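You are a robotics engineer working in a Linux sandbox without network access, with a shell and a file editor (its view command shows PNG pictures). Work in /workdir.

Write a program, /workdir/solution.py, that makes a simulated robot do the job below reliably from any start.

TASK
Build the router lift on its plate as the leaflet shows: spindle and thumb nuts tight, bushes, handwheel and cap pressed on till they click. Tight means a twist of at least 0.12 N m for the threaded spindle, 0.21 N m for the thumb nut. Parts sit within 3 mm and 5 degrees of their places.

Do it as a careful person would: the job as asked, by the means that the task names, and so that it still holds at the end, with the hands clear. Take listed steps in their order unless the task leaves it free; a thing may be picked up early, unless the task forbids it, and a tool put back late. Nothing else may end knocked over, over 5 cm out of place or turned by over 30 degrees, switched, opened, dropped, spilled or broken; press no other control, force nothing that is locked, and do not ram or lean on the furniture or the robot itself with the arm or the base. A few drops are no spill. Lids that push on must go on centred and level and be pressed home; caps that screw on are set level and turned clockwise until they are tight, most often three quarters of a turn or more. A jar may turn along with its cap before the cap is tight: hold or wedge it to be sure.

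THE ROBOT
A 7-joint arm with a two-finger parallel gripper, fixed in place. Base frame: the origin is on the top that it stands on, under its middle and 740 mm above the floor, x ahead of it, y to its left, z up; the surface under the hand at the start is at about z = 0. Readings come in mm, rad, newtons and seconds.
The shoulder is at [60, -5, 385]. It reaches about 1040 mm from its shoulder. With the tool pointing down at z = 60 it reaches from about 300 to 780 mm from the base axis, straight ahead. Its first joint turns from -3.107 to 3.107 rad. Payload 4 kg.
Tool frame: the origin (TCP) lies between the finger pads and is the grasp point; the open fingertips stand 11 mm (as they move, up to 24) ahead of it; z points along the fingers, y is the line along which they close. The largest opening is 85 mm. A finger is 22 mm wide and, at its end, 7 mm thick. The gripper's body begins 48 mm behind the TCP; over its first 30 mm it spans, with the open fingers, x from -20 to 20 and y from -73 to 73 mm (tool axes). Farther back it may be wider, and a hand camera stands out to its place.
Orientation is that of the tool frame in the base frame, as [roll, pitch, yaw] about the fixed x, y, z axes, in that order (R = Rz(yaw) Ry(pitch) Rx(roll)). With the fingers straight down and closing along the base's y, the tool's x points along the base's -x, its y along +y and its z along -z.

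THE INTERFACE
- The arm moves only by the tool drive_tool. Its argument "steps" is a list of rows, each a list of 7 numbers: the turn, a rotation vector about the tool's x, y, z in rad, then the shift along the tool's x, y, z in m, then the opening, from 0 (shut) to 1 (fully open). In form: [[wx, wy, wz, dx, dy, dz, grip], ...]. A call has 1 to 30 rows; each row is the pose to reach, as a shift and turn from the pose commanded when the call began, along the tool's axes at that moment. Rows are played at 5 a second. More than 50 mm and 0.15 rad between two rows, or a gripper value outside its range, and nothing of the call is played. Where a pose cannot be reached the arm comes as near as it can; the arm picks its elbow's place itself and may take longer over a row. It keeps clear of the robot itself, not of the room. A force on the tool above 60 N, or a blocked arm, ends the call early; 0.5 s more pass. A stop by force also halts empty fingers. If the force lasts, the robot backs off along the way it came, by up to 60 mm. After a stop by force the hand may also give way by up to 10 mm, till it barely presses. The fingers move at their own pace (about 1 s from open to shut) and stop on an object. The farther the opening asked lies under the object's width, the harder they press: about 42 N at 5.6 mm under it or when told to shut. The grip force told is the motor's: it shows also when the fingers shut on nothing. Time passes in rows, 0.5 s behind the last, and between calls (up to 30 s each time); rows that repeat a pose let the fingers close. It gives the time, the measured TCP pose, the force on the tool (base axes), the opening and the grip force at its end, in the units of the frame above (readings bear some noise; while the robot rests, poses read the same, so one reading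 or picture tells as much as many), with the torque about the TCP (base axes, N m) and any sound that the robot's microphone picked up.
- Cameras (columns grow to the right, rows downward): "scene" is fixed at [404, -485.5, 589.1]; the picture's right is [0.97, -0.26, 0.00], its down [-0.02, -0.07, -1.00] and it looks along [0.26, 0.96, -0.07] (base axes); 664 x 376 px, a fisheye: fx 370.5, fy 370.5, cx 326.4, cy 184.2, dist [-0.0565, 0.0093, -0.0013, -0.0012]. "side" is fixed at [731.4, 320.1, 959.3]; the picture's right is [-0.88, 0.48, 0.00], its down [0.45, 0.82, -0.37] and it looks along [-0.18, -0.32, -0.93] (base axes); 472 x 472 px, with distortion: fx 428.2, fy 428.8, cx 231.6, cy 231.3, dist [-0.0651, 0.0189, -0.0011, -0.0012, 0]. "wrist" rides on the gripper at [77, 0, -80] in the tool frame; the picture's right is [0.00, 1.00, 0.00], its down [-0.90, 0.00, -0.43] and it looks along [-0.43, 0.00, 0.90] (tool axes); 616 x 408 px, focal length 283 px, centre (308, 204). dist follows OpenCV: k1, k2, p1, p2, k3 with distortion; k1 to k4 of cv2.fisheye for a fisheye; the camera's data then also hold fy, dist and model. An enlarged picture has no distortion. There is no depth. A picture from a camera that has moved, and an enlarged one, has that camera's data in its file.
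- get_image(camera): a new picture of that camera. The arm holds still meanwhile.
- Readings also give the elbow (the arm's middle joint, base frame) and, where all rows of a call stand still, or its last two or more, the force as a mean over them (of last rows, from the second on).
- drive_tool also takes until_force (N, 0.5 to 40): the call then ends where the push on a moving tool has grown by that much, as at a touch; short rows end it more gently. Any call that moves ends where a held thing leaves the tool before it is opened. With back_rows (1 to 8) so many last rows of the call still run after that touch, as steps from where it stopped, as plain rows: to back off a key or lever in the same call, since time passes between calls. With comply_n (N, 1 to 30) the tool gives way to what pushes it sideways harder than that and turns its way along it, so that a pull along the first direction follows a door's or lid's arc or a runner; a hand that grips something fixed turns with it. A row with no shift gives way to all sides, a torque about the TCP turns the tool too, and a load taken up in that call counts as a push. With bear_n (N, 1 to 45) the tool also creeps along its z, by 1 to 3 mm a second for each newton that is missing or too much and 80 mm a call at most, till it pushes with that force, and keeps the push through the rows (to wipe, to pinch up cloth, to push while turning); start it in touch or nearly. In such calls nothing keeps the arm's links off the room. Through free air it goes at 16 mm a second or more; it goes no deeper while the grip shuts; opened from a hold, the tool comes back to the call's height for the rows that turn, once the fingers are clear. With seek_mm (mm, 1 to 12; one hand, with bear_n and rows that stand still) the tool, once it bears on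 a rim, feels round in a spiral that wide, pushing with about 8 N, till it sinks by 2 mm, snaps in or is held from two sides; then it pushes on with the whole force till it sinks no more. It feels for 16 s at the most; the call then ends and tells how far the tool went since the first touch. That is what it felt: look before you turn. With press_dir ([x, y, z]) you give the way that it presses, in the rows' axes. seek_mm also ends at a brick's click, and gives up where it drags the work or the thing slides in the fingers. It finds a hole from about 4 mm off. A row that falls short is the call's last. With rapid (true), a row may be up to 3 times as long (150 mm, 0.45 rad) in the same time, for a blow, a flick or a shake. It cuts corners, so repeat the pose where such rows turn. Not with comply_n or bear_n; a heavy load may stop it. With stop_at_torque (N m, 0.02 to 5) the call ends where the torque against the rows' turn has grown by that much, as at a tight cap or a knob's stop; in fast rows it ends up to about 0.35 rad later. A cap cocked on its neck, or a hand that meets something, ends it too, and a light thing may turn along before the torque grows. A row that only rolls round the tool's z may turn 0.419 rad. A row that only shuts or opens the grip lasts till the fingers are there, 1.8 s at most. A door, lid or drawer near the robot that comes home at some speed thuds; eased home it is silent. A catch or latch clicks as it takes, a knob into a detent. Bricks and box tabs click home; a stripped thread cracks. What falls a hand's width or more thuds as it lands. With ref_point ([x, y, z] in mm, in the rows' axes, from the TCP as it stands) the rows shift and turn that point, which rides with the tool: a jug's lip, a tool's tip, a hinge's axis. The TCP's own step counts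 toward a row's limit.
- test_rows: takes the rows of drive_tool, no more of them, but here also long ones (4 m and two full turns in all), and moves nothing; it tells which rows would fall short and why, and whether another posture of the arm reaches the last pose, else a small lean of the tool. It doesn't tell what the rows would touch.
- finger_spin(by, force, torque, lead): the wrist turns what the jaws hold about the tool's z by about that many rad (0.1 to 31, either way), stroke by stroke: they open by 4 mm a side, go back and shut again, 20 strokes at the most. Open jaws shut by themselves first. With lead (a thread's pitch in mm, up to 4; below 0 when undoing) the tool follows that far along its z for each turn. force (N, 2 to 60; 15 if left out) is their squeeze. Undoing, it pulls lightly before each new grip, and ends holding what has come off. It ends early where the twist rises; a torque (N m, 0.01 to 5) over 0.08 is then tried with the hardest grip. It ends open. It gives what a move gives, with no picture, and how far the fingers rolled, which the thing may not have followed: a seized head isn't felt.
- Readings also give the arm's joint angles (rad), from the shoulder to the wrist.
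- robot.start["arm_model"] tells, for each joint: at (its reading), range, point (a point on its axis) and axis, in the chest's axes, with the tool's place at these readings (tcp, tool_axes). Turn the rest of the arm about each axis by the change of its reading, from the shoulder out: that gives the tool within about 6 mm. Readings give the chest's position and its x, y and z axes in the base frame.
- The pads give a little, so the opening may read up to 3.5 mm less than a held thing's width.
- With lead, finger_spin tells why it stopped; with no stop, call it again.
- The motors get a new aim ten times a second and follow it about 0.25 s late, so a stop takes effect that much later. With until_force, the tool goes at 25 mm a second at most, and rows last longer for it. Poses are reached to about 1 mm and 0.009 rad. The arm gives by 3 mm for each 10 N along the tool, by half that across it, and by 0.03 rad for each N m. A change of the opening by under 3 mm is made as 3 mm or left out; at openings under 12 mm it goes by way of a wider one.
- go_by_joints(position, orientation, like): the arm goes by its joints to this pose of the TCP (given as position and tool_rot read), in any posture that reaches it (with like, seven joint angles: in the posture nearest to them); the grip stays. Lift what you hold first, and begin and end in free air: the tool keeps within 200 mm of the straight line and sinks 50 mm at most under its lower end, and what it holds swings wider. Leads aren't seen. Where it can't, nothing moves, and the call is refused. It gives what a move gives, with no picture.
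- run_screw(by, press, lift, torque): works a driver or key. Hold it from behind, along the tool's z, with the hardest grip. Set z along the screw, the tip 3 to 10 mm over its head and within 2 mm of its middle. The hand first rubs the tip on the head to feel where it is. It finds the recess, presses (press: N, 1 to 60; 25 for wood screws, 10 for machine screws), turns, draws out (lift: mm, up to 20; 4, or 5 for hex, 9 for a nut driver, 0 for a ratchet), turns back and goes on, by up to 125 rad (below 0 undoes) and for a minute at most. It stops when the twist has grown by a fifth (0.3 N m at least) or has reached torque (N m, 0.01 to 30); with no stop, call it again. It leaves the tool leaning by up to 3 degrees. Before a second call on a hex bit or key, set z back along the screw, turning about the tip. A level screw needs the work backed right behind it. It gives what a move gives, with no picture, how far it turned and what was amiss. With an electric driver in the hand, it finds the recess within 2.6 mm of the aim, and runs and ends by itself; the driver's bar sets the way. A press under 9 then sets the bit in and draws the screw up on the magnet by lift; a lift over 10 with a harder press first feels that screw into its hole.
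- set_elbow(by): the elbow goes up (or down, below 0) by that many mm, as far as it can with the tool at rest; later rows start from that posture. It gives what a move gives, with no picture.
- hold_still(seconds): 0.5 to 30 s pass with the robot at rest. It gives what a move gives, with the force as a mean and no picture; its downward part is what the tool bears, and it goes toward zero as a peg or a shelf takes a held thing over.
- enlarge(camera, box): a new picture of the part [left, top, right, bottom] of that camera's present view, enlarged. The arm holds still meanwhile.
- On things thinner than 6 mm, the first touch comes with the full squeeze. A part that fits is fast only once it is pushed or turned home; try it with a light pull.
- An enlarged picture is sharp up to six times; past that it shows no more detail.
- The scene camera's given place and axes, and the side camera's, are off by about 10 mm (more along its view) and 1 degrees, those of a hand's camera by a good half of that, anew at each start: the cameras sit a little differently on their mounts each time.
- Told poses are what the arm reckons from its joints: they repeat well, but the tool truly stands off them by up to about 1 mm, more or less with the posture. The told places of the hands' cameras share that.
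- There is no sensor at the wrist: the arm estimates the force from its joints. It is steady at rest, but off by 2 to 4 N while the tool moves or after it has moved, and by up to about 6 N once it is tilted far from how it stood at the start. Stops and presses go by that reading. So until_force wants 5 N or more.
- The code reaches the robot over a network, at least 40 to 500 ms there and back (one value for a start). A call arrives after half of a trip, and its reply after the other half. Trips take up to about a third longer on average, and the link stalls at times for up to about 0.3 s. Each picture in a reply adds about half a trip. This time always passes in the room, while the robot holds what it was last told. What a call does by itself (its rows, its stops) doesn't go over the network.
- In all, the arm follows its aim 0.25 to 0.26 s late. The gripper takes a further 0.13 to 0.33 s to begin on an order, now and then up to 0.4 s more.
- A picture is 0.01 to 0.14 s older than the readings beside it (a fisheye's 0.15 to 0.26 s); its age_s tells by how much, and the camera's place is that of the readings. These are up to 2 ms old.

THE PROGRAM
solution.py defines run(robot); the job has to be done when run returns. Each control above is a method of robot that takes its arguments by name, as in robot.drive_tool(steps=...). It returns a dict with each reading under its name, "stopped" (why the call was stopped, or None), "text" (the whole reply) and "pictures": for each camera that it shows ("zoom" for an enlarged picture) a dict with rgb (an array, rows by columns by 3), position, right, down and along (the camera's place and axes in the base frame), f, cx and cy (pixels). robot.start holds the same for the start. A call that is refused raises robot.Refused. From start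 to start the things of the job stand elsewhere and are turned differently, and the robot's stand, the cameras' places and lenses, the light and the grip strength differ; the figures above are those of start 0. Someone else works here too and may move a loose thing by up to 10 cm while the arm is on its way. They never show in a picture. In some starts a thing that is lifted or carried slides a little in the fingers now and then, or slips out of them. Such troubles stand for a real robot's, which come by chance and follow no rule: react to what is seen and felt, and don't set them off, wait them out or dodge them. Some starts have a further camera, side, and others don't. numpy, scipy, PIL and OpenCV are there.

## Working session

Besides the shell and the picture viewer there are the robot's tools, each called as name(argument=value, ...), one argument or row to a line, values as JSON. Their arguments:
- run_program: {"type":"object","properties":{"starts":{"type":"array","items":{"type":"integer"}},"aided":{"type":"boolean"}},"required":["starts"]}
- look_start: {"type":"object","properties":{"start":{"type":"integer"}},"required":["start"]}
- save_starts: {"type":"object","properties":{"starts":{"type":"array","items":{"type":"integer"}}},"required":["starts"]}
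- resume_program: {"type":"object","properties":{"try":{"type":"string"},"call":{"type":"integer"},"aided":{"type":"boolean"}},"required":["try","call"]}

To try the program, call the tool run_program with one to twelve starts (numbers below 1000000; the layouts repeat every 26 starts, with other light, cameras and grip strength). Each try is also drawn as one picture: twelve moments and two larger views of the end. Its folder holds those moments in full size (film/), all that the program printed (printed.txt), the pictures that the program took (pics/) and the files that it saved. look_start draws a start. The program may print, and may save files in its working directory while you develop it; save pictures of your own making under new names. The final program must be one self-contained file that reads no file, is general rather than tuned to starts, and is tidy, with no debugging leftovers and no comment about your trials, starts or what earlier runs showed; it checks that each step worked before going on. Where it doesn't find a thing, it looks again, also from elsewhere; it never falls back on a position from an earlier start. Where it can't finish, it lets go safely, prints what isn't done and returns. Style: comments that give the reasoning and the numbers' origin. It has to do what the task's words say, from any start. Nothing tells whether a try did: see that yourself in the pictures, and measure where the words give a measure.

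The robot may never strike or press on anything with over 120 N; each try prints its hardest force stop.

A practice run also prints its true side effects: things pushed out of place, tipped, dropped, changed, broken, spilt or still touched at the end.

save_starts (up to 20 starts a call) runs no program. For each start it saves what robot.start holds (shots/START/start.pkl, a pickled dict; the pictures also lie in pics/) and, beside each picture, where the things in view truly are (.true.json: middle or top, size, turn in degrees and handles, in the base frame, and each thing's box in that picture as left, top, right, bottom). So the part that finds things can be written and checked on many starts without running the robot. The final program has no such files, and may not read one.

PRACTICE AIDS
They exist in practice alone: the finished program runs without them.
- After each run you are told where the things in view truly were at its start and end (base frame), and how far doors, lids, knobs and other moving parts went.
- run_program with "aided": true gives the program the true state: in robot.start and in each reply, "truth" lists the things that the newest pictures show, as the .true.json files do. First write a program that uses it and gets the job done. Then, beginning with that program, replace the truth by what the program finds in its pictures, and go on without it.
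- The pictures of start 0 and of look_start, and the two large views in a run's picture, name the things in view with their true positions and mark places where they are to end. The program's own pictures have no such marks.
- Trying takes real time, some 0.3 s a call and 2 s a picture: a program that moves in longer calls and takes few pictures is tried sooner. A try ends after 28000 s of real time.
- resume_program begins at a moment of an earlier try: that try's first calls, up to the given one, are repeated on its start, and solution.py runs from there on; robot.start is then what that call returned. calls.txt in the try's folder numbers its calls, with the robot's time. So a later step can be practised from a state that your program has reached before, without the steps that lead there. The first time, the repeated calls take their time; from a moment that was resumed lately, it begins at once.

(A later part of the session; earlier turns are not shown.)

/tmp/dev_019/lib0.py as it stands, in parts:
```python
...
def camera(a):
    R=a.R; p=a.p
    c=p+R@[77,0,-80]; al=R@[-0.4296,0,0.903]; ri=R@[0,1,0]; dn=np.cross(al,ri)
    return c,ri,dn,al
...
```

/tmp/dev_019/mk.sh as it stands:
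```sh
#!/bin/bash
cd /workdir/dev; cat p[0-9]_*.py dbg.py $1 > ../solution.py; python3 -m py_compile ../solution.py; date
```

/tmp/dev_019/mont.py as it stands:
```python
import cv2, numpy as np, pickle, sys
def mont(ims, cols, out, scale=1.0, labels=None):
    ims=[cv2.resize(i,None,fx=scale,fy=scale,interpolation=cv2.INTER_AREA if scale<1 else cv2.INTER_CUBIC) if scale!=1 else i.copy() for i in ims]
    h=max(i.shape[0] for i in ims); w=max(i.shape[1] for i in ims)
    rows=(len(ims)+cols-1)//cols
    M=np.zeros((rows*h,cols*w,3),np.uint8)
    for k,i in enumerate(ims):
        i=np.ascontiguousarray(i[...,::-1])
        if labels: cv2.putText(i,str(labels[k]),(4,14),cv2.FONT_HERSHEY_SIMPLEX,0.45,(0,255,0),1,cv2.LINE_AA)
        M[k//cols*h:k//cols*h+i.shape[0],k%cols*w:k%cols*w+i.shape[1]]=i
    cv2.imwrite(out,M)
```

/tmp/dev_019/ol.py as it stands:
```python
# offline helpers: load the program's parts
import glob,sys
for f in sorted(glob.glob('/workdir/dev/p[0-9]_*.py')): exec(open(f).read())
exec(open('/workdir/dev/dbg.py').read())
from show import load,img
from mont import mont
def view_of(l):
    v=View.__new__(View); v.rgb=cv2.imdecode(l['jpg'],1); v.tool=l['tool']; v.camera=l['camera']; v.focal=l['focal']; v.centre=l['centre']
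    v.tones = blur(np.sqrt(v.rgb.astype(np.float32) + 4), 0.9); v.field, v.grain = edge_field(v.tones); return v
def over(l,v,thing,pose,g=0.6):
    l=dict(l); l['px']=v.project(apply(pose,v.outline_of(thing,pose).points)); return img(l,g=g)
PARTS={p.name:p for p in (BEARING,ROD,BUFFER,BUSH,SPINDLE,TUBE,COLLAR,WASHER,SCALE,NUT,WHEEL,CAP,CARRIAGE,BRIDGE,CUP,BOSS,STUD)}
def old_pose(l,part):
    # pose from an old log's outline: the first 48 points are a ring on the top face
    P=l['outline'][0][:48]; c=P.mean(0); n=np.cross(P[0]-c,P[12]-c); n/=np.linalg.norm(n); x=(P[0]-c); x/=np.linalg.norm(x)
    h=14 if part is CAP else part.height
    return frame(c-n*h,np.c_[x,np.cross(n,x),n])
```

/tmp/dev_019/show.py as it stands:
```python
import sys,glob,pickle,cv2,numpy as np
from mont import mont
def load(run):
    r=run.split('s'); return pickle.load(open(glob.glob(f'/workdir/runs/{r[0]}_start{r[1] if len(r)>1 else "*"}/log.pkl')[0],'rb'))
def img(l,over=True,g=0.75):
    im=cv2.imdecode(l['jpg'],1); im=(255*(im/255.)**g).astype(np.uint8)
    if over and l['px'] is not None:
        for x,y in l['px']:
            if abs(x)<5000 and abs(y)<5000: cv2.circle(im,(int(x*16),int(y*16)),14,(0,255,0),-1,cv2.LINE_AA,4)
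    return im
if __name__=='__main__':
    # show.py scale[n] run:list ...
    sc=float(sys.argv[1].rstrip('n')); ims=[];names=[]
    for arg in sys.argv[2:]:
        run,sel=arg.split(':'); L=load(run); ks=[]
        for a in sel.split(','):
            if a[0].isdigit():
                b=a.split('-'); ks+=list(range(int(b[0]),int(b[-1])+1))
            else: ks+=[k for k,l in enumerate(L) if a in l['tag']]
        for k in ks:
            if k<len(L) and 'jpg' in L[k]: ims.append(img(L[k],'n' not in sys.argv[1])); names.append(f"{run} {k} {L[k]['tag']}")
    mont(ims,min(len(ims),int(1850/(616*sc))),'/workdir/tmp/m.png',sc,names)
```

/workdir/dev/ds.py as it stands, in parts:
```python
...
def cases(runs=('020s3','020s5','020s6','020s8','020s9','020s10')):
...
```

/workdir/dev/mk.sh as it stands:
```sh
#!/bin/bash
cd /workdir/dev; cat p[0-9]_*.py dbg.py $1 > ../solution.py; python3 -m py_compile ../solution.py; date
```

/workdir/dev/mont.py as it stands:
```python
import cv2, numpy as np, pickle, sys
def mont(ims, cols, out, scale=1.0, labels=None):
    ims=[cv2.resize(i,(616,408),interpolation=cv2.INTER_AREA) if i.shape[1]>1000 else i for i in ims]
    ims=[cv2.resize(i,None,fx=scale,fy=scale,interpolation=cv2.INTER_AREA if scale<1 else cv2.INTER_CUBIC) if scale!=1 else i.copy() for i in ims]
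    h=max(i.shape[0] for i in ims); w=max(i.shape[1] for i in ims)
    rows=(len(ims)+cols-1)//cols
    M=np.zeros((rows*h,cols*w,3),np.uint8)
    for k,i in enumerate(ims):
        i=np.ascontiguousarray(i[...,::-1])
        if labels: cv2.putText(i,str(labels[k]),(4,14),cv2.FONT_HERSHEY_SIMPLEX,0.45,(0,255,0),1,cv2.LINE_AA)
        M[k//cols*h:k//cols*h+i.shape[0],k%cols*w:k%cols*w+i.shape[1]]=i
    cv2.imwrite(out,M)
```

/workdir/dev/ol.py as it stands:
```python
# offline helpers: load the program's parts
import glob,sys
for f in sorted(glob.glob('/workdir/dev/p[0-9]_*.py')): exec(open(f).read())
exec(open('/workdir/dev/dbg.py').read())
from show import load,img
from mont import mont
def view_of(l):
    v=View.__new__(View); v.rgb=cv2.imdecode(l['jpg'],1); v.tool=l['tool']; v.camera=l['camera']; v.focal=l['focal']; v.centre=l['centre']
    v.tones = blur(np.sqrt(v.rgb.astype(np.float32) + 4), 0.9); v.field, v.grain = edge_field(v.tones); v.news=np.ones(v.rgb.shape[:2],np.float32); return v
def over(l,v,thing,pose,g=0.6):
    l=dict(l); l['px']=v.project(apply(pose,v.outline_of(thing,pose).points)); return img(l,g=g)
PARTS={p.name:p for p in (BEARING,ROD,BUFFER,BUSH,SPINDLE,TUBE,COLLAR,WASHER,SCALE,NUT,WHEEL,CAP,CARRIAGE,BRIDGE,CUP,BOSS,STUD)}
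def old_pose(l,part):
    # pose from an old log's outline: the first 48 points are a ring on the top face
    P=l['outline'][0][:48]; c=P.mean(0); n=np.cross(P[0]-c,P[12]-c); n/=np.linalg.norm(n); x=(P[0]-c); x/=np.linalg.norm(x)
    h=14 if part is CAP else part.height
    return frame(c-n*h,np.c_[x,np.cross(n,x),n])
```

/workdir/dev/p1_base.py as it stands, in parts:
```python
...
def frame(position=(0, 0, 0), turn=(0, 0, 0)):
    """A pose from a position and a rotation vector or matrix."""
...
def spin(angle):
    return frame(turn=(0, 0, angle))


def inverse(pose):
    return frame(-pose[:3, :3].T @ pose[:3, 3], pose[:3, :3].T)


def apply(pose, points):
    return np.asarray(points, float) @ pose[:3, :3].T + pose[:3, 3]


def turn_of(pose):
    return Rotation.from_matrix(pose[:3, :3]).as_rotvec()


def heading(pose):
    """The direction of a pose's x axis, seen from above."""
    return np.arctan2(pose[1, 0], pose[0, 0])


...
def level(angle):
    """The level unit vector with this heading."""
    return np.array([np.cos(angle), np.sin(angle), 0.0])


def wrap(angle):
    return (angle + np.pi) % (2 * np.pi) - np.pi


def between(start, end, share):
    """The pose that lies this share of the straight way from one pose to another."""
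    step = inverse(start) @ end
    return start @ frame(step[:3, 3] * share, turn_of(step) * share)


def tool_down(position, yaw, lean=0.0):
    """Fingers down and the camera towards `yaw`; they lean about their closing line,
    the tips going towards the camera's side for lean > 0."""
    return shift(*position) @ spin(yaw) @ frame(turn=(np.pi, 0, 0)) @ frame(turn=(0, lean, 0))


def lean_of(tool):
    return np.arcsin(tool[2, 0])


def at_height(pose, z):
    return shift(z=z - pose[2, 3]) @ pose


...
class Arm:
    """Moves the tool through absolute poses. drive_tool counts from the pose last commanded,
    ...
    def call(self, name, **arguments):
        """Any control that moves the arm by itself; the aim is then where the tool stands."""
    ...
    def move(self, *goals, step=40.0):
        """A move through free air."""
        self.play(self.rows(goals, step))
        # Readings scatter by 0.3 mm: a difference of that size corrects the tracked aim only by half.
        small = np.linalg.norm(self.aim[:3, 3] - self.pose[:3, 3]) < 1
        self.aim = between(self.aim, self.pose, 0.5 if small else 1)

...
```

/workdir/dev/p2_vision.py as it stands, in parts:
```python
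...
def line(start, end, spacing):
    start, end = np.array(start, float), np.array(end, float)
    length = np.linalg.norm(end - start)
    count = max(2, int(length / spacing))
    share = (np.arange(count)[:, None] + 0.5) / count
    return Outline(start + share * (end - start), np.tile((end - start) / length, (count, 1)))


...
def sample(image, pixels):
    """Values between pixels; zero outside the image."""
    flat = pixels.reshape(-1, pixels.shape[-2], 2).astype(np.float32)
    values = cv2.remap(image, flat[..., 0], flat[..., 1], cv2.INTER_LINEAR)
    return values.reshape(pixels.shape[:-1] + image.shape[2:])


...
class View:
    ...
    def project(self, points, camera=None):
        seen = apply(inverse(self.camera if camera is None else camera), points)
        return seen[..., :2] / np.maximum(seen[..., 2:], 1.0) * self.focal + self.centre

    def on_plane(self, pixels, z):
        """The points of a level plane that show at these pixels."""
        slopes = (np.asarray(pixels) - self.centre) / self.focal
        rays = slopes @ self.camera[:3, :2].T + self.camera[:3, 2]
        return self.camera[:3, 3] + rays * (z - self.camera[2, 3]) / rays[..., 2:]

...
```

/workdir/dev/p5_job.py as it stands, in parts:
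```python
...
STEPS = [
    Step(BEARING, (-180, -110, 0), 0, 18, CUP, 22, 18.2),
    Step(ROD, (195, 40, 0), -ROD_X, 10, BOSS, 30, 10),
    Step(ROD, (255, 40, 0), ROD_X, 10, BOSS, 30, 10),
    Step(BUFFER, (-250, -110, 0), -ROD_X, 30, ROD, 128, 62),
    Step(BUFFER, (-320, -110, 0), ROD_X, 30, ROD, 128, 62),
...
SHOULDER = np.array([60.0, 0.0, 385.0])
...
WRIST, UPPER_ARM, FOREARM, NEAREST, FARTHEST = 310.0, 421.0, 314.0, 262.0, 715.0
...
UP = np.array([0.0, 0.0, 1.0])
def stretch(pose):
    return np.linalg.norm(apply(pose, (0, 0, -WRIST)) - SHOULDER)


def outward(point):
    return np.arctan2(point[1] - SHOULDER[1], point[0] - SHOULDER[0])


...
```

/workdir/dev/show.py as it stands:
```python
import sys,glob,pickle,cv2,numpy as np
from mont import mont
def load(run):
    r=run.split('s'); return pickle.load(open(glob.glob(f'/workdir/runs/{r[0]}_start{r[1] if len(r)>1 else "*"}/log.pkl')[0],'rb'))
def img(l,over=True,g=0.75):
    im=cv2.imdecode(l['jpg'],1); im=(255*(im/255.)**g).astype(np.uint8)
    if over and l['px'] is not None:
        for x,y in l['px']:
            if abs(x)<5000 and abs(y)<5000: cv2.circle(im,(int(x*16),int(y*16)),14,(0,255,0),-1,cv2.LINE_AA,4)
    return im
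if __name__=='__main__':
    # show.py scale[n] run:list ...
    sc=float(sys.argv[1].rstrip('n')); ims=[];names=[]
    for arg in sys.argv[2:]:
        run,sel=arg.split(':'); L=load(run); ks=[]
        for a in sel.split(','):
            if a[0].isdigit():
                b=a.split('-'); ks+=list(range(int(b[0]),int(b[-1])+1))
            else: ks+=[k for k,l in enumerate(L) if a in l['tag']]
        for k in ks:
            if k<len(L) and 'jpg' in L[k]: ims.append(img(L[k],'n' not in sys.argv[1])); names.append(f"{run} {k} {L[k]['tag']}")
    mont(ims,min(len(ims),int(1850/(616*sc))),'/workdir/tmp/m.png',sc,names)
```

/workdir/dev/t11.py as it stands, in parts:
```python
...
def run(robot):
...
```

View /workdir/tmp/m.png

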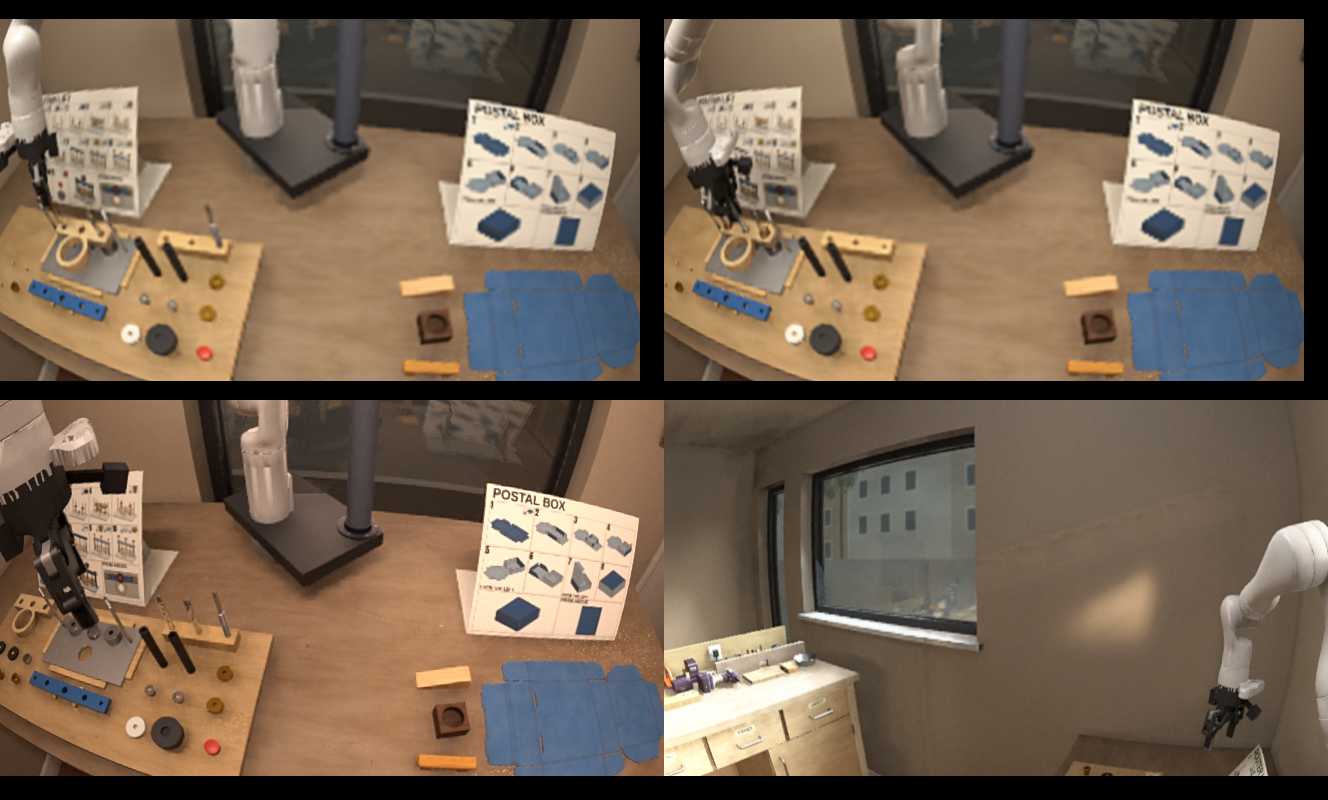

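```bash
cd /workdir/dev; cat ds.py c8.py par.sh; grep -h "^truth" ../runs/020_start4/log.txt | head -3 | cut -c1-500
```

```text
exec(open('ol.py').read())
import ast
def cases(runs=('020s3','020s5','020s6','020s8','020s9','020s10')):
    for run in runs:
        L=load(run); r=run.split('s'); st=[l for l in open(f'/workdir/runs/{r[0]}_start{r[1]}/log.txt') if l.startswith('STATE')][0]
        plate,mount=map(np.array,ast.literal_eval(st[6:st.index(' call')]))
        idx=[i for i,l in enumerate(L) if l['tag'] in('survey','after')]
        for a,b in zip(idx,idx[1:]):
            ex={L[j]['tag']:L[j] for j in range(b+1,min(b+4,len(L))) if L[j]['tag'] in('zoom','near','aside')}
            c=ex['zoom']['values'][1] if 'zoom' in ex else None
            t=None
            if c is not None: t=[x for x in L[b]['truth'] if np.allclose(x['centre'],c)][0]
            yield dict(name=f'{run}:{b}',plate=plate,before=L[a],after=L[b],k=L[b]['k'],K=L[b]['K'],c=c,t=t,**ex)
exec(open('ds.py').read())
import time
R={**pickle.load(open('/workdir/tmp/c7_020s3.pkl','rb')),**pickle.load(open('/workdir/tmp/c7_020s5.pkl','rb'))}
def candidates(view, part, pixel, floor, span):
    found, depth = [], min(part.radius, part.height / 2)
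    grid=1.0 if part.radius+part.height<80 else 1.5
    for poses in part.attitudes():
        plane = floor + top_of(part, poses[0])[2] - lowest(part, poses[0]) - depth
        centred = [shift(*(depth * UP - top_of(part, pose))) @ pose for pose in poses]
        found += scan(view, part, centred, view.on_plane(pixel, plane), span, grid, 1)
    return sorted(found, key=first, reverse=True)
def inspect(part,guesses,above,beside,dbg=False):
    centre=centre_of(part,guesses[0])
    guesses=guesses[:3]+[p for _,p in candidates(above,part,above.project(centre[None])[0],lowest(part,guesses[0]),20)[:5]]
    doubts = (4, 4, 15, 0.15, 0.15, 0.15); fits=[]
    for g in guesses:
        axes=shift(*centre_of(part,g))
        p=sweep(above,part,g,(8,8,0,0,0,0.04*(part.radius+part.height>80)),0.6,axes)
        p=refine([above],part,p,doubts,(1.5,1,0.6),axes=axes)
        axes=shift(*centre_of(part,p))
        ray=np.eye(4); ray[:3,2]=(above.camera[:3,3]-axes[:3,3]); ray[:3,2]/=np.linalg.norm(ray[:3,2])
        p=sweep(beside,part,p,(0,0,25,0.15,0.15,0),0.8,axes)
        p=refine([above,beside],part,p,doubts,(1.5,1,0.6,0.4,0.3),axes=axes)
        fits.append((above.share(part,p)+beside.share(part,p),p))
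    return fits
ims=[]
for C in cases(sys.argv[1:]):
    if 'aside' not in C or C['name'] not in R: continue
    t0=time.time(); part=STEPS[C['k']].part; f=R[C['name']]
    cen=lambda p: centre_of(part,p) if not part.is_bar else apply(p,(part.hull.max(0)+part.hull.min(0))/2)
    if np.linalg.norm((cen(f[0][1])-C['c'])[:2])>40: continue
    above,beside=view_of(C['near']),view_of(C['aside'])
    gs=[p for s,p in f if np.linalg.norm((cen(p)-cen(f[0][1]))[:2])<25]
    fits=inspect(part,gs,above,beside)
    s,p=max(fits,key=first)
    print(C['name'],part.name,'T',C['t']['tilt'],f'-> {np.degrees(tilt_of(p)):.0f}',(cen(p)-C['c']).round(1),f'{s:.2f}',' '.join(f'{s:.2f}/{np.degrees(tilt_of(p)):.0f}' for s,p in fits),f'{time.time()-t0:.0f}s',flush=True)
    for l,v in((C['near'],above),(C['aside'],beside)):
        im=cv2.resize(over(l,v,part,p),(308,204),interpolation=cv2.INTER_AREA); cv2.putText(im,C['name'],(2,14),0,0.5,(0,255,255)); ims.append(im)
while len(ims)%6: ims.append(ims[0]*0)
cv2.imwrite(f'/workdir/tmp/c8_{sys.argv[1]}.png',np.vstack([np.hstack(ims[i:i+6]) for i in range(0,len(ims),6)]))
(OMP_NUM_THREADS=1 python3 $1.py 020s3 020s8 020s10 > /workdir/tmp/a.txt 2>&1 & OMP_NUM_THREADS=1 python3 $1.py 020s5 020s6 020s9 > /workdir/tmp/b.txt 2>&1; wait); cat /workdir/tmp/a.txt /workdir/tmp/b.txt | tr -d "'"; python3 -c "
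import cv2,numpy as np;cv2.imwrite('/workdir/tmp/m.png',np.vstack([cv2.imread('/workdir/tmp/$1_020s%d.png'%k) for k in (3,5)]))"
```

```bash
cd /workdir/dev; cat > d1.py <<'EOF'
exec(open('ds.py').read())
for C in cases():
    if C['t'] is None: continue
    t=C['t']; p=apply(inverse(C['plate']),C['c'])
    print(C['name'],C['K'],STEPS[C['k']].part.name[:14],p.round(0),{k:v for k,v in t.items() if k not in('name','centre','box','size')})
EOF
python3 d1.py | cut -c1-130; python3 - <<'EOF'
import cv2,numpy as np,glob
from mont import mont
from show import load,img
ims=[]
for r,k in (('021s32',96),('021s34',103),('021s26',14),('021s29',160)):
    l=load(r)[k]; im=img(l,False); ims.append(cv2.resize(im,(924,612),interpolation=cv2.INTER_AREA))
mont(ims,2,'/workdir/tmp/m.png')
EOF
```

```text
020s3:47 3 brass collar [-114. -111.   11.] {'yaw': -180.0, 'tilt': 0, 'foot_top_z': [20.0, 38.0]}
020s3:54 3 rubber buffer [-231. -112.    9.] {'yaw': 136.0, 'tilt': 11, 'foot_top_z': [19.0, 35.0]}
020s3:61 3 hub cap [ 341. -170.   10.] {'yaw': 143.0, 'tilt': 0, 'foot_top_z': [20.0, 36.0]}
020s3:68 3 bridge [   2. -150.   15.] {'yaw': 135.0, 'tilt': 0, 'foot_top_z': [28.0, 38.0]}
020s3:75 3 pillar washer [197. -94.  15.] {'yaw': 129.0, 'tilt': 0, 'foot_top_z': [32.0, 35.0]}
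020s3:82 3 scale ring [ 191. -170.    6.] {'yaw': 130.0, 'tilt': 0, 'foot_top_z': [20.0, 29.0]}
020s3:89 3 handwheel [ 265. -170.   19.] {'yaw': 131.0, 'tilt': 0, 'foot_top_z': [20.0, 55.0]}
020s3:100 3 pillar tube [218. -19.  56.] {'yaw': 130.0, 'tilt': 0, 'foot_top_z': [20.0, 128.0]}
020s3:107 3 rubber buffer [-240.  -78.   12.] {'yaw': 153.0, 'tilt': 19, 'foot_top_z': [17.0, 43.0]}
020s3:122 3 threaded spind [106.  45.  13.] {'yaw': -160.0, 'tilt': 84, 'foot_top_z': [16.0, 47.0]}
020s3:129 3 pillar tube [ 71. -11.  86.] {'yaw': 107.0, 'tilt': 0, 'foot_top_z': [50.0, 158.0]}
020s3:136 3 pillar washer [256. -94.  15.] {'yaw': 134.0, 'tilt': 0, 'foot_top_z': [32.0, 35.0]}
020s3:143 3 carriage [-264.    4.   13.] {'yaw': 135.0, 'tilt': 0, 'foot_top_z': [20.0, 42.0]}
020s5:65 6 bridge [  -2. -149.   14.] {'yaw': 137.0, 'tilt': 0, 'foot_top_z': [28.0, 38.0]}
020s5:72 6 threaded spind [-48. 147. -13.] {'yaw': -129.0, 'tilt': 90, 'foot_top_z': [-1.0, 12.0]}
020s5:79 6 pillar washer [181. -47.   2.] {'yaw': 163.0, 'tilt': 0, 'foot_top_z': [20.0, 23.0]}
020s5:86 6 hub cap [ 76.  90. -11.] {'yaw': -84.0, 'tilt': 180, 'foot_top_z': [0.0, 17.0]}
020s5:93 6 pillar tube [167.  39.  32.] {'yaw': -105.0, 'tilt': 76, 'foot_top_z': [27.0, 75.0]}
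020s5:104 6 scale ring [24. 15. 65.] {'yaw': 172.0, 'tilt': 0, 'foot_top_z': [80.0, 89.0]}
020s5:115 6 handwheel [ 264. -171.   18.] {'yaw': 125.0, 'tilt': 0, 'foot_top_z': [20.0, 55.0]}
020s5:122 6 pillar washer [ -4. -61.   2.] {'yaw': -152.0, 'tilt': 0, 'foot_top_z': [20.0, 23.0]}
020s5:133 6 pillar tube [195. -31.  55.] {'yaw': 75.0, 'tilt': 0, 'foot_top_z': [20.0, 128.0]}
020s5:140 6 brass collar [-24. -64.  20.] {'yaw': -141.0, 'tilt': 180, 'foot_top_z': [30.0, 48.0]}
020s6:88 9 brass collar [-171. -159.   10.] {'yaw': 133.0, 'tilt': 0, 'foot_top_z': [20.0, 38.0]}
020s6:95 9 scale ring [ 190. -170.    5.] {'yaw': 137.0, 'tilt': 0, 'foot_top_z': [20.0, 29.0]}
020s6:102 9 bridge [  -2. -152.   14.] {'yaw': 117.0, 'tilt': 0, 'foot_top_z': [28.0, 38.0]}
020s6:113 9 handwheel [ 265. -170.   18.] {'yaw': 137.0, 'tilt': 0, 'foot_top_z': [20.0, 55.0]}
020s6:120 9 pillar tube [185.   5.  13.] {'yaw': -116.0, 'tilt': 95, 'foot_top_z': [16.0, 48.0]}
020s6:127 9 pillar tube [217. -84.   9.] {'yaw': 145.0, 'tilt': 90, 'foot_top_z': [16.0, 40.0]}
020s6:134 9 pillar washer [ 311. -120.    2.] {'yaw': -100.0, 'tilt': 180, 'foot_top_z': [20.0, 23.0]}
020s6:141 9 hub cap [ 459. -165.   -6.] {'yaw': -135.0, 'tilt': 90, 'foot_top_z': [0.0, 27.0]}
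020s6:147 9 pillar washer [195. -95.  14.] {'yaw': 135.0, 'tilt': 0, 'foot_top_z': [32.0, 35.0]}
020s8:122 12 pillar washer [287. -58.   2.] {'yaw': -5.0, 'tilt': 0, 'foot_top_z': [20.0, 23.0]}
020s8:129 12 brass collar [-24. -67.  20.] {'yaw': -180.0, 'tilt': 180, 'foot_top_z': [30.0, 48.0]}
020s8:140 12 hub cap [256. -69.   9.] {'yaw': 4.0, 'tilt': 180, 'foot_top_z': [20.0, 36.0]}
020s8:146 12 pillar washer [220. -86.   2.] {'yaw': -5.0, 'tilt': 180, 'foot_top_z': [20.0, 23.0]}
020s8:153 12 scale ring [ 191. -170.    5.] {'yaw': 135.0, 'tilt': 0, 'foot_top_z': [20.0, 29.0]}
020s8:160 12 handwheel [ 251. -165.   20.] {'yaw': 139.0, 'tilt': 52, 'foot_top_z': [2.0, 76.0]}
020s9:119 12 handwheel [ 43.   2. 146.] {'yaw': 144.0, 'tilt': 0, 'foot_top_z': [148.0, 183.0]}
020s9:126 12 pillar washer [-92.  12. 130.] {'yaw': 108.0, 'tilt': 0, 'foot_top_z': [148.0, 151.0]}
020s9:137 12 scale ring [ 191. -171.    5.] {'yaw': 138.0, 'tilt': 0, 'foot_top_z': [20.0, 29.0]}
020s9:148 12 pillar washer [255. -96.  14.] {'yaw': 143.0, 'tilt': 0, 'foot_top_z': [32.0, 35.0]}
020s9:155 12 brass collar [-180. -170.   10.] {'yaw': 134.0, 'tilt': 0, 'foot_top_z': [20.0, 38.0]}
020s9:162 12 hub cap [ 342. -173.    9.] {'yaw': 134.0, 'tilt': 0, 'foot_top_z': [20.0, 36.0]}
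020s10:179 16 hub cap [178. -81.   9.] {'yaw': 142.0, 'tilt': 0, 'foot_top_z': [20.0, 36.0]}
020s10:190 16 handwheel [ 284. -163.   20.] {'yaw': 119.0, 'tilt': 50, 'foot_top_z': [-1.0, 78.0]}
```

View /workdir/tmp/m.png

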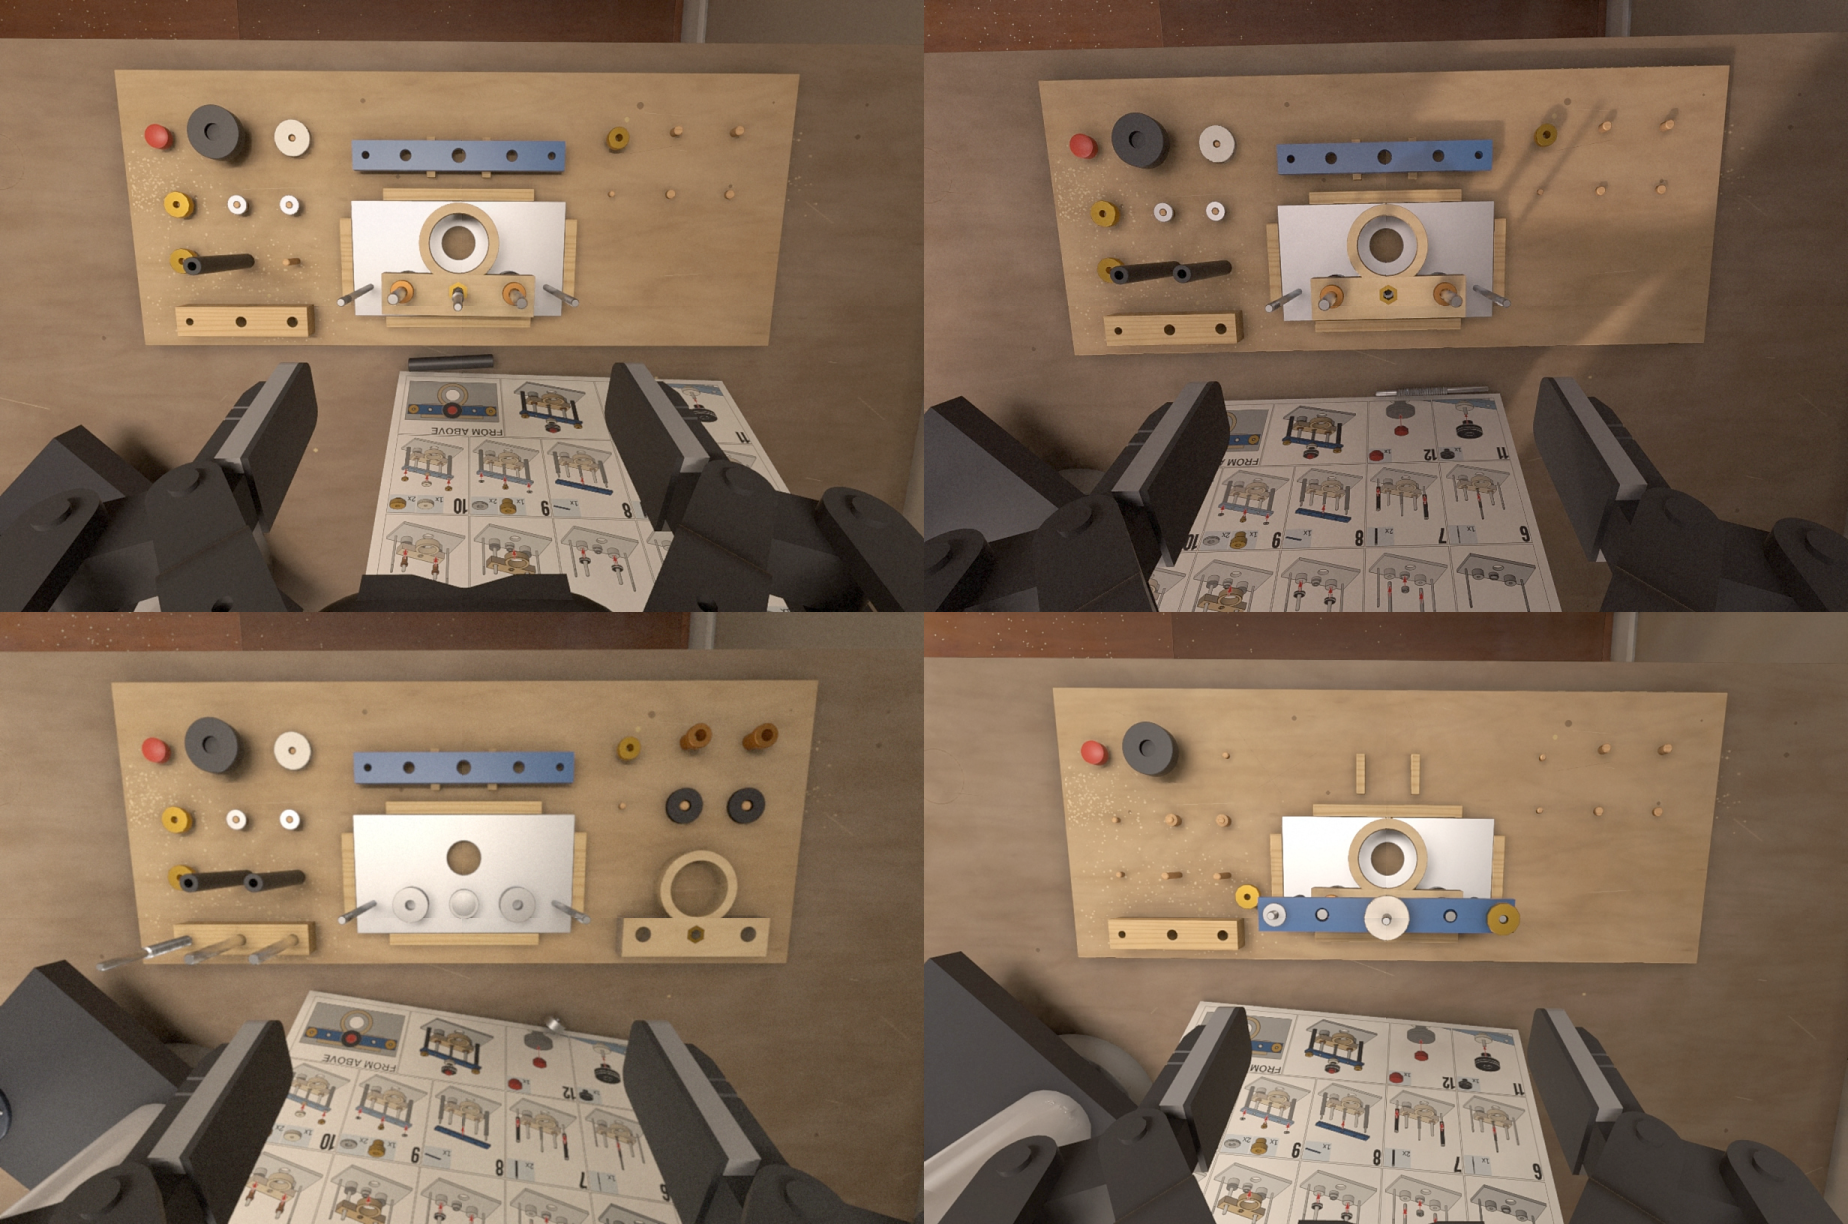

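```bash
cd /workdir/dev; cat >> ol.py <<'EOF'
import ast
def state(run):
    r=run.split('s'); st=[l for l in open(f'/workdir/runs/{r[0]}_start{r[1]}/log.txt') if l.startswith('STATE')][0]
    return tuple(map(np.array,ast.literal_eval(st[6:st.index(' call')])))
EOF
cat > d2.py <<'EOF'
exec(open('ol.py').read())
for r,k,corn,sides in (('021s29',160,[(276,389),(595,418)],[(1,(639,612))]),('021s32',96,[(400,371),(724,380)],[(0,(366,575)),(1,(772,475))])):
    v=view_of(load(r)[k]); plate,_=state(r); s=v.rgb.shape[1]/924
    C=v.on_plane(np.array(corn)*s,0); print(r,apply(inverse(plate),C).round(0),np.linalg.norm(C[0]-C[1]))
    u=(C[0]-C[1])/np.linalg.norm(C[0]-C[1]); n=np.cross(UP,u)
    for i,px in sides:
        a=v.camera[:3,3]; d=v.on_plane(np.array(px)*s,0)-a; t=(C[i]-a)@u/(d@u); P=a+t*d-C[i]; print('  side',P@n,P[2],np.degrees(np.arctan2(P@n,P[2])))
# orthophoto of the empty board
l=load('021s28'); l=[x for x in l if x['tag']=='end'][0]
v=view_of(load('021s29')[160]); plate,_=state('021s29')
x,y=np.meshgrid(np.arange(-400,400,0.5),np.arange(100,-260,-0.5))
im=sample(v.rgb,v.project(apply(plate,np.dstack([x,y,0*x]))))[...,::-1].copy()
for X in range(-400,400,50): cv2.line(im,((X+400)*2,0),((X+400)*2,720),(0,0,0) if X else (0,0,255),1); cv2.putText(im,str(X),((X+400)*2+2,12),0,0.4,(255,255,255))
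for Y in range(-250,100,50): cv2.line(im,(0,(100-Y)*2),(1600,(100-Y)*2),(0,0,0),1); cv2.putText(im,str(Y),(0,(100-Y)*2-2),0,0.4,(255,255,255))
cv2.imwrite('/workdir/tmp/m.png',im); print(apply(inverse(plate),v.camera[:3,3]))
EOF
python3 d2.py
```

```text
021s29 [[ 245.  137.  -18.]
 [-179.  174.  -18.]] 425.40437277583885
  side 113.7420490854154 184.98232580606611 31.586552981238896
021s32 [[  76.  114.  -19.]
 [-351.  126.  -19.]] 427.1102790291439
  side 116.46253795780483 208.85432377187726 29.145160683345587
  side 75.32538251347668 101.54480279850083 36.56782302027655
[ -0.045 -53.821 521.759]
```

View /workdir/tmp/m.png

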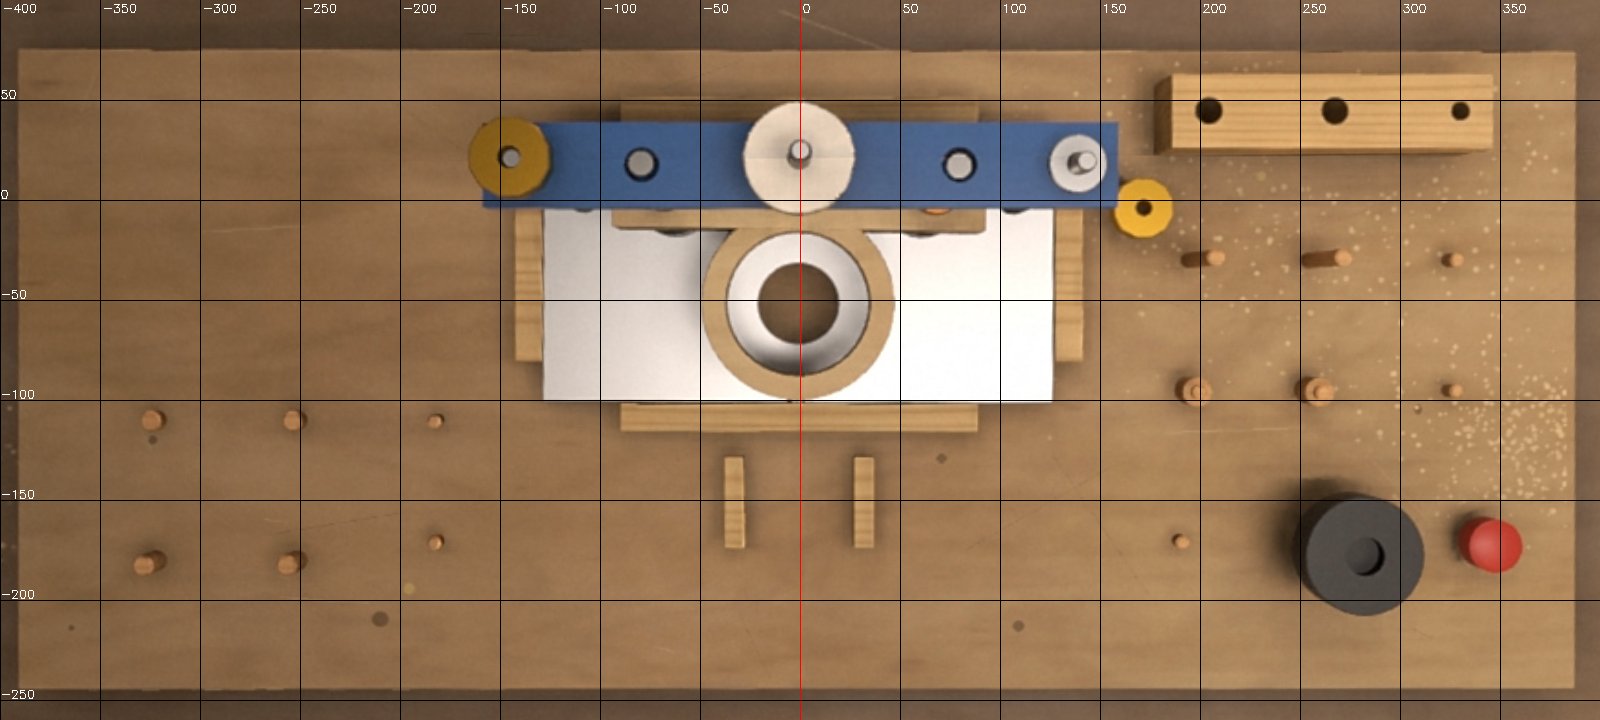

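```bash
cd /workdir/dev; cat > t12.py <<'EOF'
def run(robot):
    m=robot.start['arm_model']; print(m)
    arm=Arm(robot)
    def st(tag):
        r=arm.reply; w=apply(arm.pose,(0,0,-WRIST)); e=np.array(r['elbow'])
        print(tag,'t',r['time_s'],'j',np.round(arm.joints,2),'elbow',e.round(0),'off',round(float(np.cross(level(outward(w)),e-SHOULDER)[2])),'tcp',arm.pose[:3,3].round(1),r['stopped'])
    arm.move(at_height(arm.pose,430)); st('up')
    r=arm.call('set_elbow',by=200); st('elbow'); print(r['text'])
    P=tool_down((480,0,330),0,0); arm.move(P); st('P')
    arm.call('set_elbow',by=200); st('elbow')
    arm.call('set_elbow',by=200); st('elbow')
    for yaw,lean in ((2.3,0),(-2.3,0),(0,0),(2.3,0.6),(0,0),(-2.3,0.6),(0,0),(1.5,-0.6),(0,0)):
        try:
            G=tool_down((480,0,330),yaw,lean); 
            arm.move(between(arm.aim,G,0.5) if abs(yaw)<2 and abs(heading(arm.aim))<2 else tool_down((480,0,330),(yaw+heading(arm.aim))/2,(lean+lean_of(arm.aim))/2),G); st(f'yaw {yaw} {lean}')
        except Trouble as e: st(f'yaw {yaw} {lean} {e}'[:200])
        arm.call('set_elbow',by=200); st('   elbow')
    for G in (tool_down((380,-100,200),2.4,0.95),tool_down((300,0,100),3.0,0.9)):
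        s=inverse(arm.aim)@G; t=time.time()
        r=robot.test_rows(steps=[[*turn_of(s).tolist(),*(s[:3,3]/1000).tolist(),1.0]]); print({k:v for k,v in r.items() if k!='pictures'})
EOF
./mk.sh t12.py
```

```text
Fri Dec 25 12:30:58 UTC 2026
```

run_program(
  starts=[0],
  aided=true,
)

```text
start 0: the program crashed; ended at 7 s after 4 calls; force stops 0; side effects: none; picture: runs/022_start0/film.png
truly, at the start (base frame, mm): lift carriage middle [657.0, -241.0, 31.0], turned 135.0 degrees; lift bridge middle [576.0, 53.0, 33.0], turned 135.0 degrees; thrust bearing middle [675.0, -102.0, 26.0], turned 135.0 degrees; brass collar middle [718.0, -60.0, 29.0], turned 135.0 degrees; scale ring middle [456.0, 202.0, 24.0], turned 135.0 degrees; guide rod middle [304.0, 57.0, 79.0], turned 135.0 degrees; rubber buffer middle [725.0, -152.0, 24.0], turned 135.0 degrees; pillar tube middle [354.0, 106.0, 74.0], turned 135.0 degrees; pillar washer middle [399.0, 152.0, 33.0], turned 135.0 degrees; guide rod middle [262.0, 99.0, 79.0], turned 135.0 degrees; rubber buffer middle [774.0, -201.0, 24.0], turned 135.0 degrees; pillar tube middle [311.0, 149.0, 74.0], turned 135.0 degrees; pillar washer middle [357.0, 195.0, 33.0], turned 135.0 degrees; threaded spindle middle [219.0, 142.0, 92.0], turned 135.0 degrees; handwheel middle [403.0, 255.0, 37.0], turned 135.0 degrees; hub cap middle [350.0, 308.0, 28.0], turned 135.0 degrees
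truly, at the end (base frame, mm): lift carriage middle [657.0, -241.0, 31.0], turned 135.0 degrees; lift bridge middle [576.0, 53.0, 33.0], turned 135.0 degrees; thrust bearing middle [675.0, -102.0, 26.0], turned 135.0 degrees; brass collar middle [718.0, -60.0, 29.0], turned 135.0 degrees; scale ring middle [456.0, 202.0, 24.0], turned 135.0 degrees; guide rod middle [304.0, 57.0, 79.0], turned 135.0 degrees; rubber buffer middle [725.0, -152.0, 24.0], turned 135.0 degrees; pillar tube middle [354.0, 106.0, 74.0], turned 135.0 degrees; pillar washer middle [399.0, 152.0, 33.0], turned 135.0 degrees; guide rod middle [262.0, 99.0, 79.0], turned 135.0 degrees; rubber buffer middle [774.0, -201.0, 24.0], turned 135.0 degrees; pillar tube middle [311.0, 149.0, 74.0], turned 135.0 degrees; pillar washer middle [357.0, 195.0, 33.0], turned 135.0 degrees; threaded spindle middle [219.0, 142.0, 92.0], turned 135.0 degrees; handwheel middle [403.0, 255.0, 37.0], turned 135.0 degrees; hub cap middle [350.0, 308.0, 28.0], turned 135.0 degrees
{'at': [-0.03107, 0.63914, 0.60842, 1.51512, -0.39078, 1.1109, -2.41955], 'range': [[-3.05433, 3.05433], [-2.19911, 2.19911], [-3.05433, 3.05433], [0.03491, 2.53073], [-3.05433, 3.05433], [-2.04204, 2.04204], [-3.05433, 3.05433]], 'point': [[60.0, 0.0, -128.3], [59.8, -5.4, 0.0], [185.1, -15.6, 168.9], [313.6, -14.4, 335.6], [456.9, -132.6, 240.8], [528.2, -195.2, 193.8], [528.4, -195.0, 26.3]], 'axis': [[0.0, 0.0, 1.0], [0.031, 0.9995, 0.0], [-0.5962, 0.0185, -0.8026], [0.484, 0.8059, -0.341], [-0.6727, 0.5919, 0.4441], [0.6607, 0.7507, 0.0003], [0.0, -0.0004, 1.0]], 'slides': [False, False, False, False, False, False, False], 'tcp': [528.3, -194.9, -115.7], 'tool_axes': [[-1.0, -0.0003, 0.0001], [-0.0003, 1.0, 0.0004], [0.0, 0.0004, -1.0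]]}
up t 2.3 j [-0.03  0.52  0.67  1.17 -0.31  1.55 -2.5 ] elbow [271. -13. 748.] off 69 tcp [ 528.  -195.   430.3] None
elbow t 3.7 j [-0.13  0.5   0.48  1.17 -0.22  1.53 -2.57] elbow [260. -32. 754.] off 47 tcp [ 528.2 -195.1  429.9] None
time_s: 3.7
position: [528.2, -195.1, 429.9]
tool_rot: [-3.142, 0.0, 3.141]
ft_force: [0.1, -1.0, 0.4]
torque: [0.16, -0.19, 0.18]
grip_width: 85.2
gripper_force: 0.0
joint angles: [-0.127, 0.496, 0.483, 1.166, -0.223, 1.531, -2.573]
elbow: [259.8, -32.0, 754.0]
out of reach, approached as far as the arm can: row 1
chest position: [0.1, 0.1, 384.7]
chest axes: [[1.0, 0.0, 0.0], [0.0, 1.0, 0.0], [0.0, 0.0, 1.0]]
Traceback (most recent call last):
  File "solution.py", line 1509, in run
    P=tool_down((480,0,330),0,0); arm.move(P); st('P')
                                  ~~~~~~~~^^^
  File "solution.py", line 165, in move
    self.play(self.rows(goals, step))
    ~~~~~~~~~^^^^^^^^^^^^^^^^^^^^^^^^
  File "solution.py", line 149, in play
    raise Trouble(f"the arm stopped: {stopped}")
<run_path>.Trouble: the arm stopped: out of reach
```

```bash
cd /workdir/dev; cat > t12.py <<'EOF'
def plain(pose):
    wrist = apply(pose, (0, 0, -WRIST)); length = stretch(pose)
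    inner = np.arccos((length ** 2 + UPPER_ARM ** 2 - FOREARM ** 2) / (2 * length * UPPER_ARM))
    bend = np.arccos((length ** 2 - UPPER_ARM ** 2 - FOREARM ** 2) / (2 * UPPER_ARM * FOREARM))
    j1, j2 = outward(wrist), np.arccos((wrist - SHOULDER)[2] / length) - inner
    rest = inverse(spin(j1) @ frame(turn=(0, j2 + bend, 0))) @ pose @ spin(np.pi)
    a, j6, c = Rotation.from_matrix(rest[:3, :3]).as_euler("ZYZ")
    if abs(a) > np.pi/2: a, j6, c = wrap(a+np.pi), -j6, wrap(c+np.pi)
    return np.array([j1, j2, 0, bend, -a, j6, -c])
def run(robot):
    arm=Arm(robot)
    def st(tag):
        r=arm.reply; w=apply(arm.pose,(0,0,-WRIST)); e=np.array(r['elbow'])
        print(tag,'t',r['time_s'],'j',np.round(arm.joints,2),'plain',plain(arm.pose).round(2),'elbow',e.round(0),'off',round(float(np.cross(level(outward(w)),e-SHOULDER)[2])),r['stopped'])
    def gj(G): arm.call("go_by_joints", position=G[:3, 3].tolist(), like=plain(G).tolist(),orientation=Rotation.from_matrix(G[:3, :3]).as_euler("xyz").tolist())
    arm.move(at_height(arm.pose,430)); st('up')
    for by in (200,200,20,5): arm.call('set_elbow',by=by); st(f'elbow {by}')
    P=tool_down((480,0,400),0,0); gj(P); st('P')
    for yaw,lean in ((2.3,0),(-2.3,0),(2.3,0.6),(-2.3,0.6),(1.5,-0.6),(3.1,0.9)):
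        G=tool_down((480,0,400),yaw,lean)
        try:
            gj(G); st(f'joints {yaw} {lean}')
            arm.move(at_height(G,230)); st('  down'); arm.move(G); st('  up'); gj(P)
        except Trouble as e: st(f'joints {yaw} {lean} {e}'[:200]); gj(P)
        try:
            arm.move(tool_down((480,0,400),yaw/2,lean/2),G); st(f'  rows {yaw} {lean}')
            for _ in range(2): arm.call('set_elbow',by=200); st('   elbow')
        except Trouble as e: st(f'rows {yaw} {lean} {e}'[:200])
        gj(P)
    for G in (tool_down((380,-100,200),2.4,0.95),tool_down((300,0,100),3.0,0.9)):
        s=inverse(arm.aim)@G; t=time.time()
        r=robot.test_rows(steps=[[*turn_of(s).tolist(),*(s[:3,3]/1000).tolist(),1.0]]); print({k:v for k,v in r.items() if k!='pictures'},plain(G))
EOF
./mk.sh t12.py
```

```text
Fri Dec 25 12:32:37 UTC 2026
```

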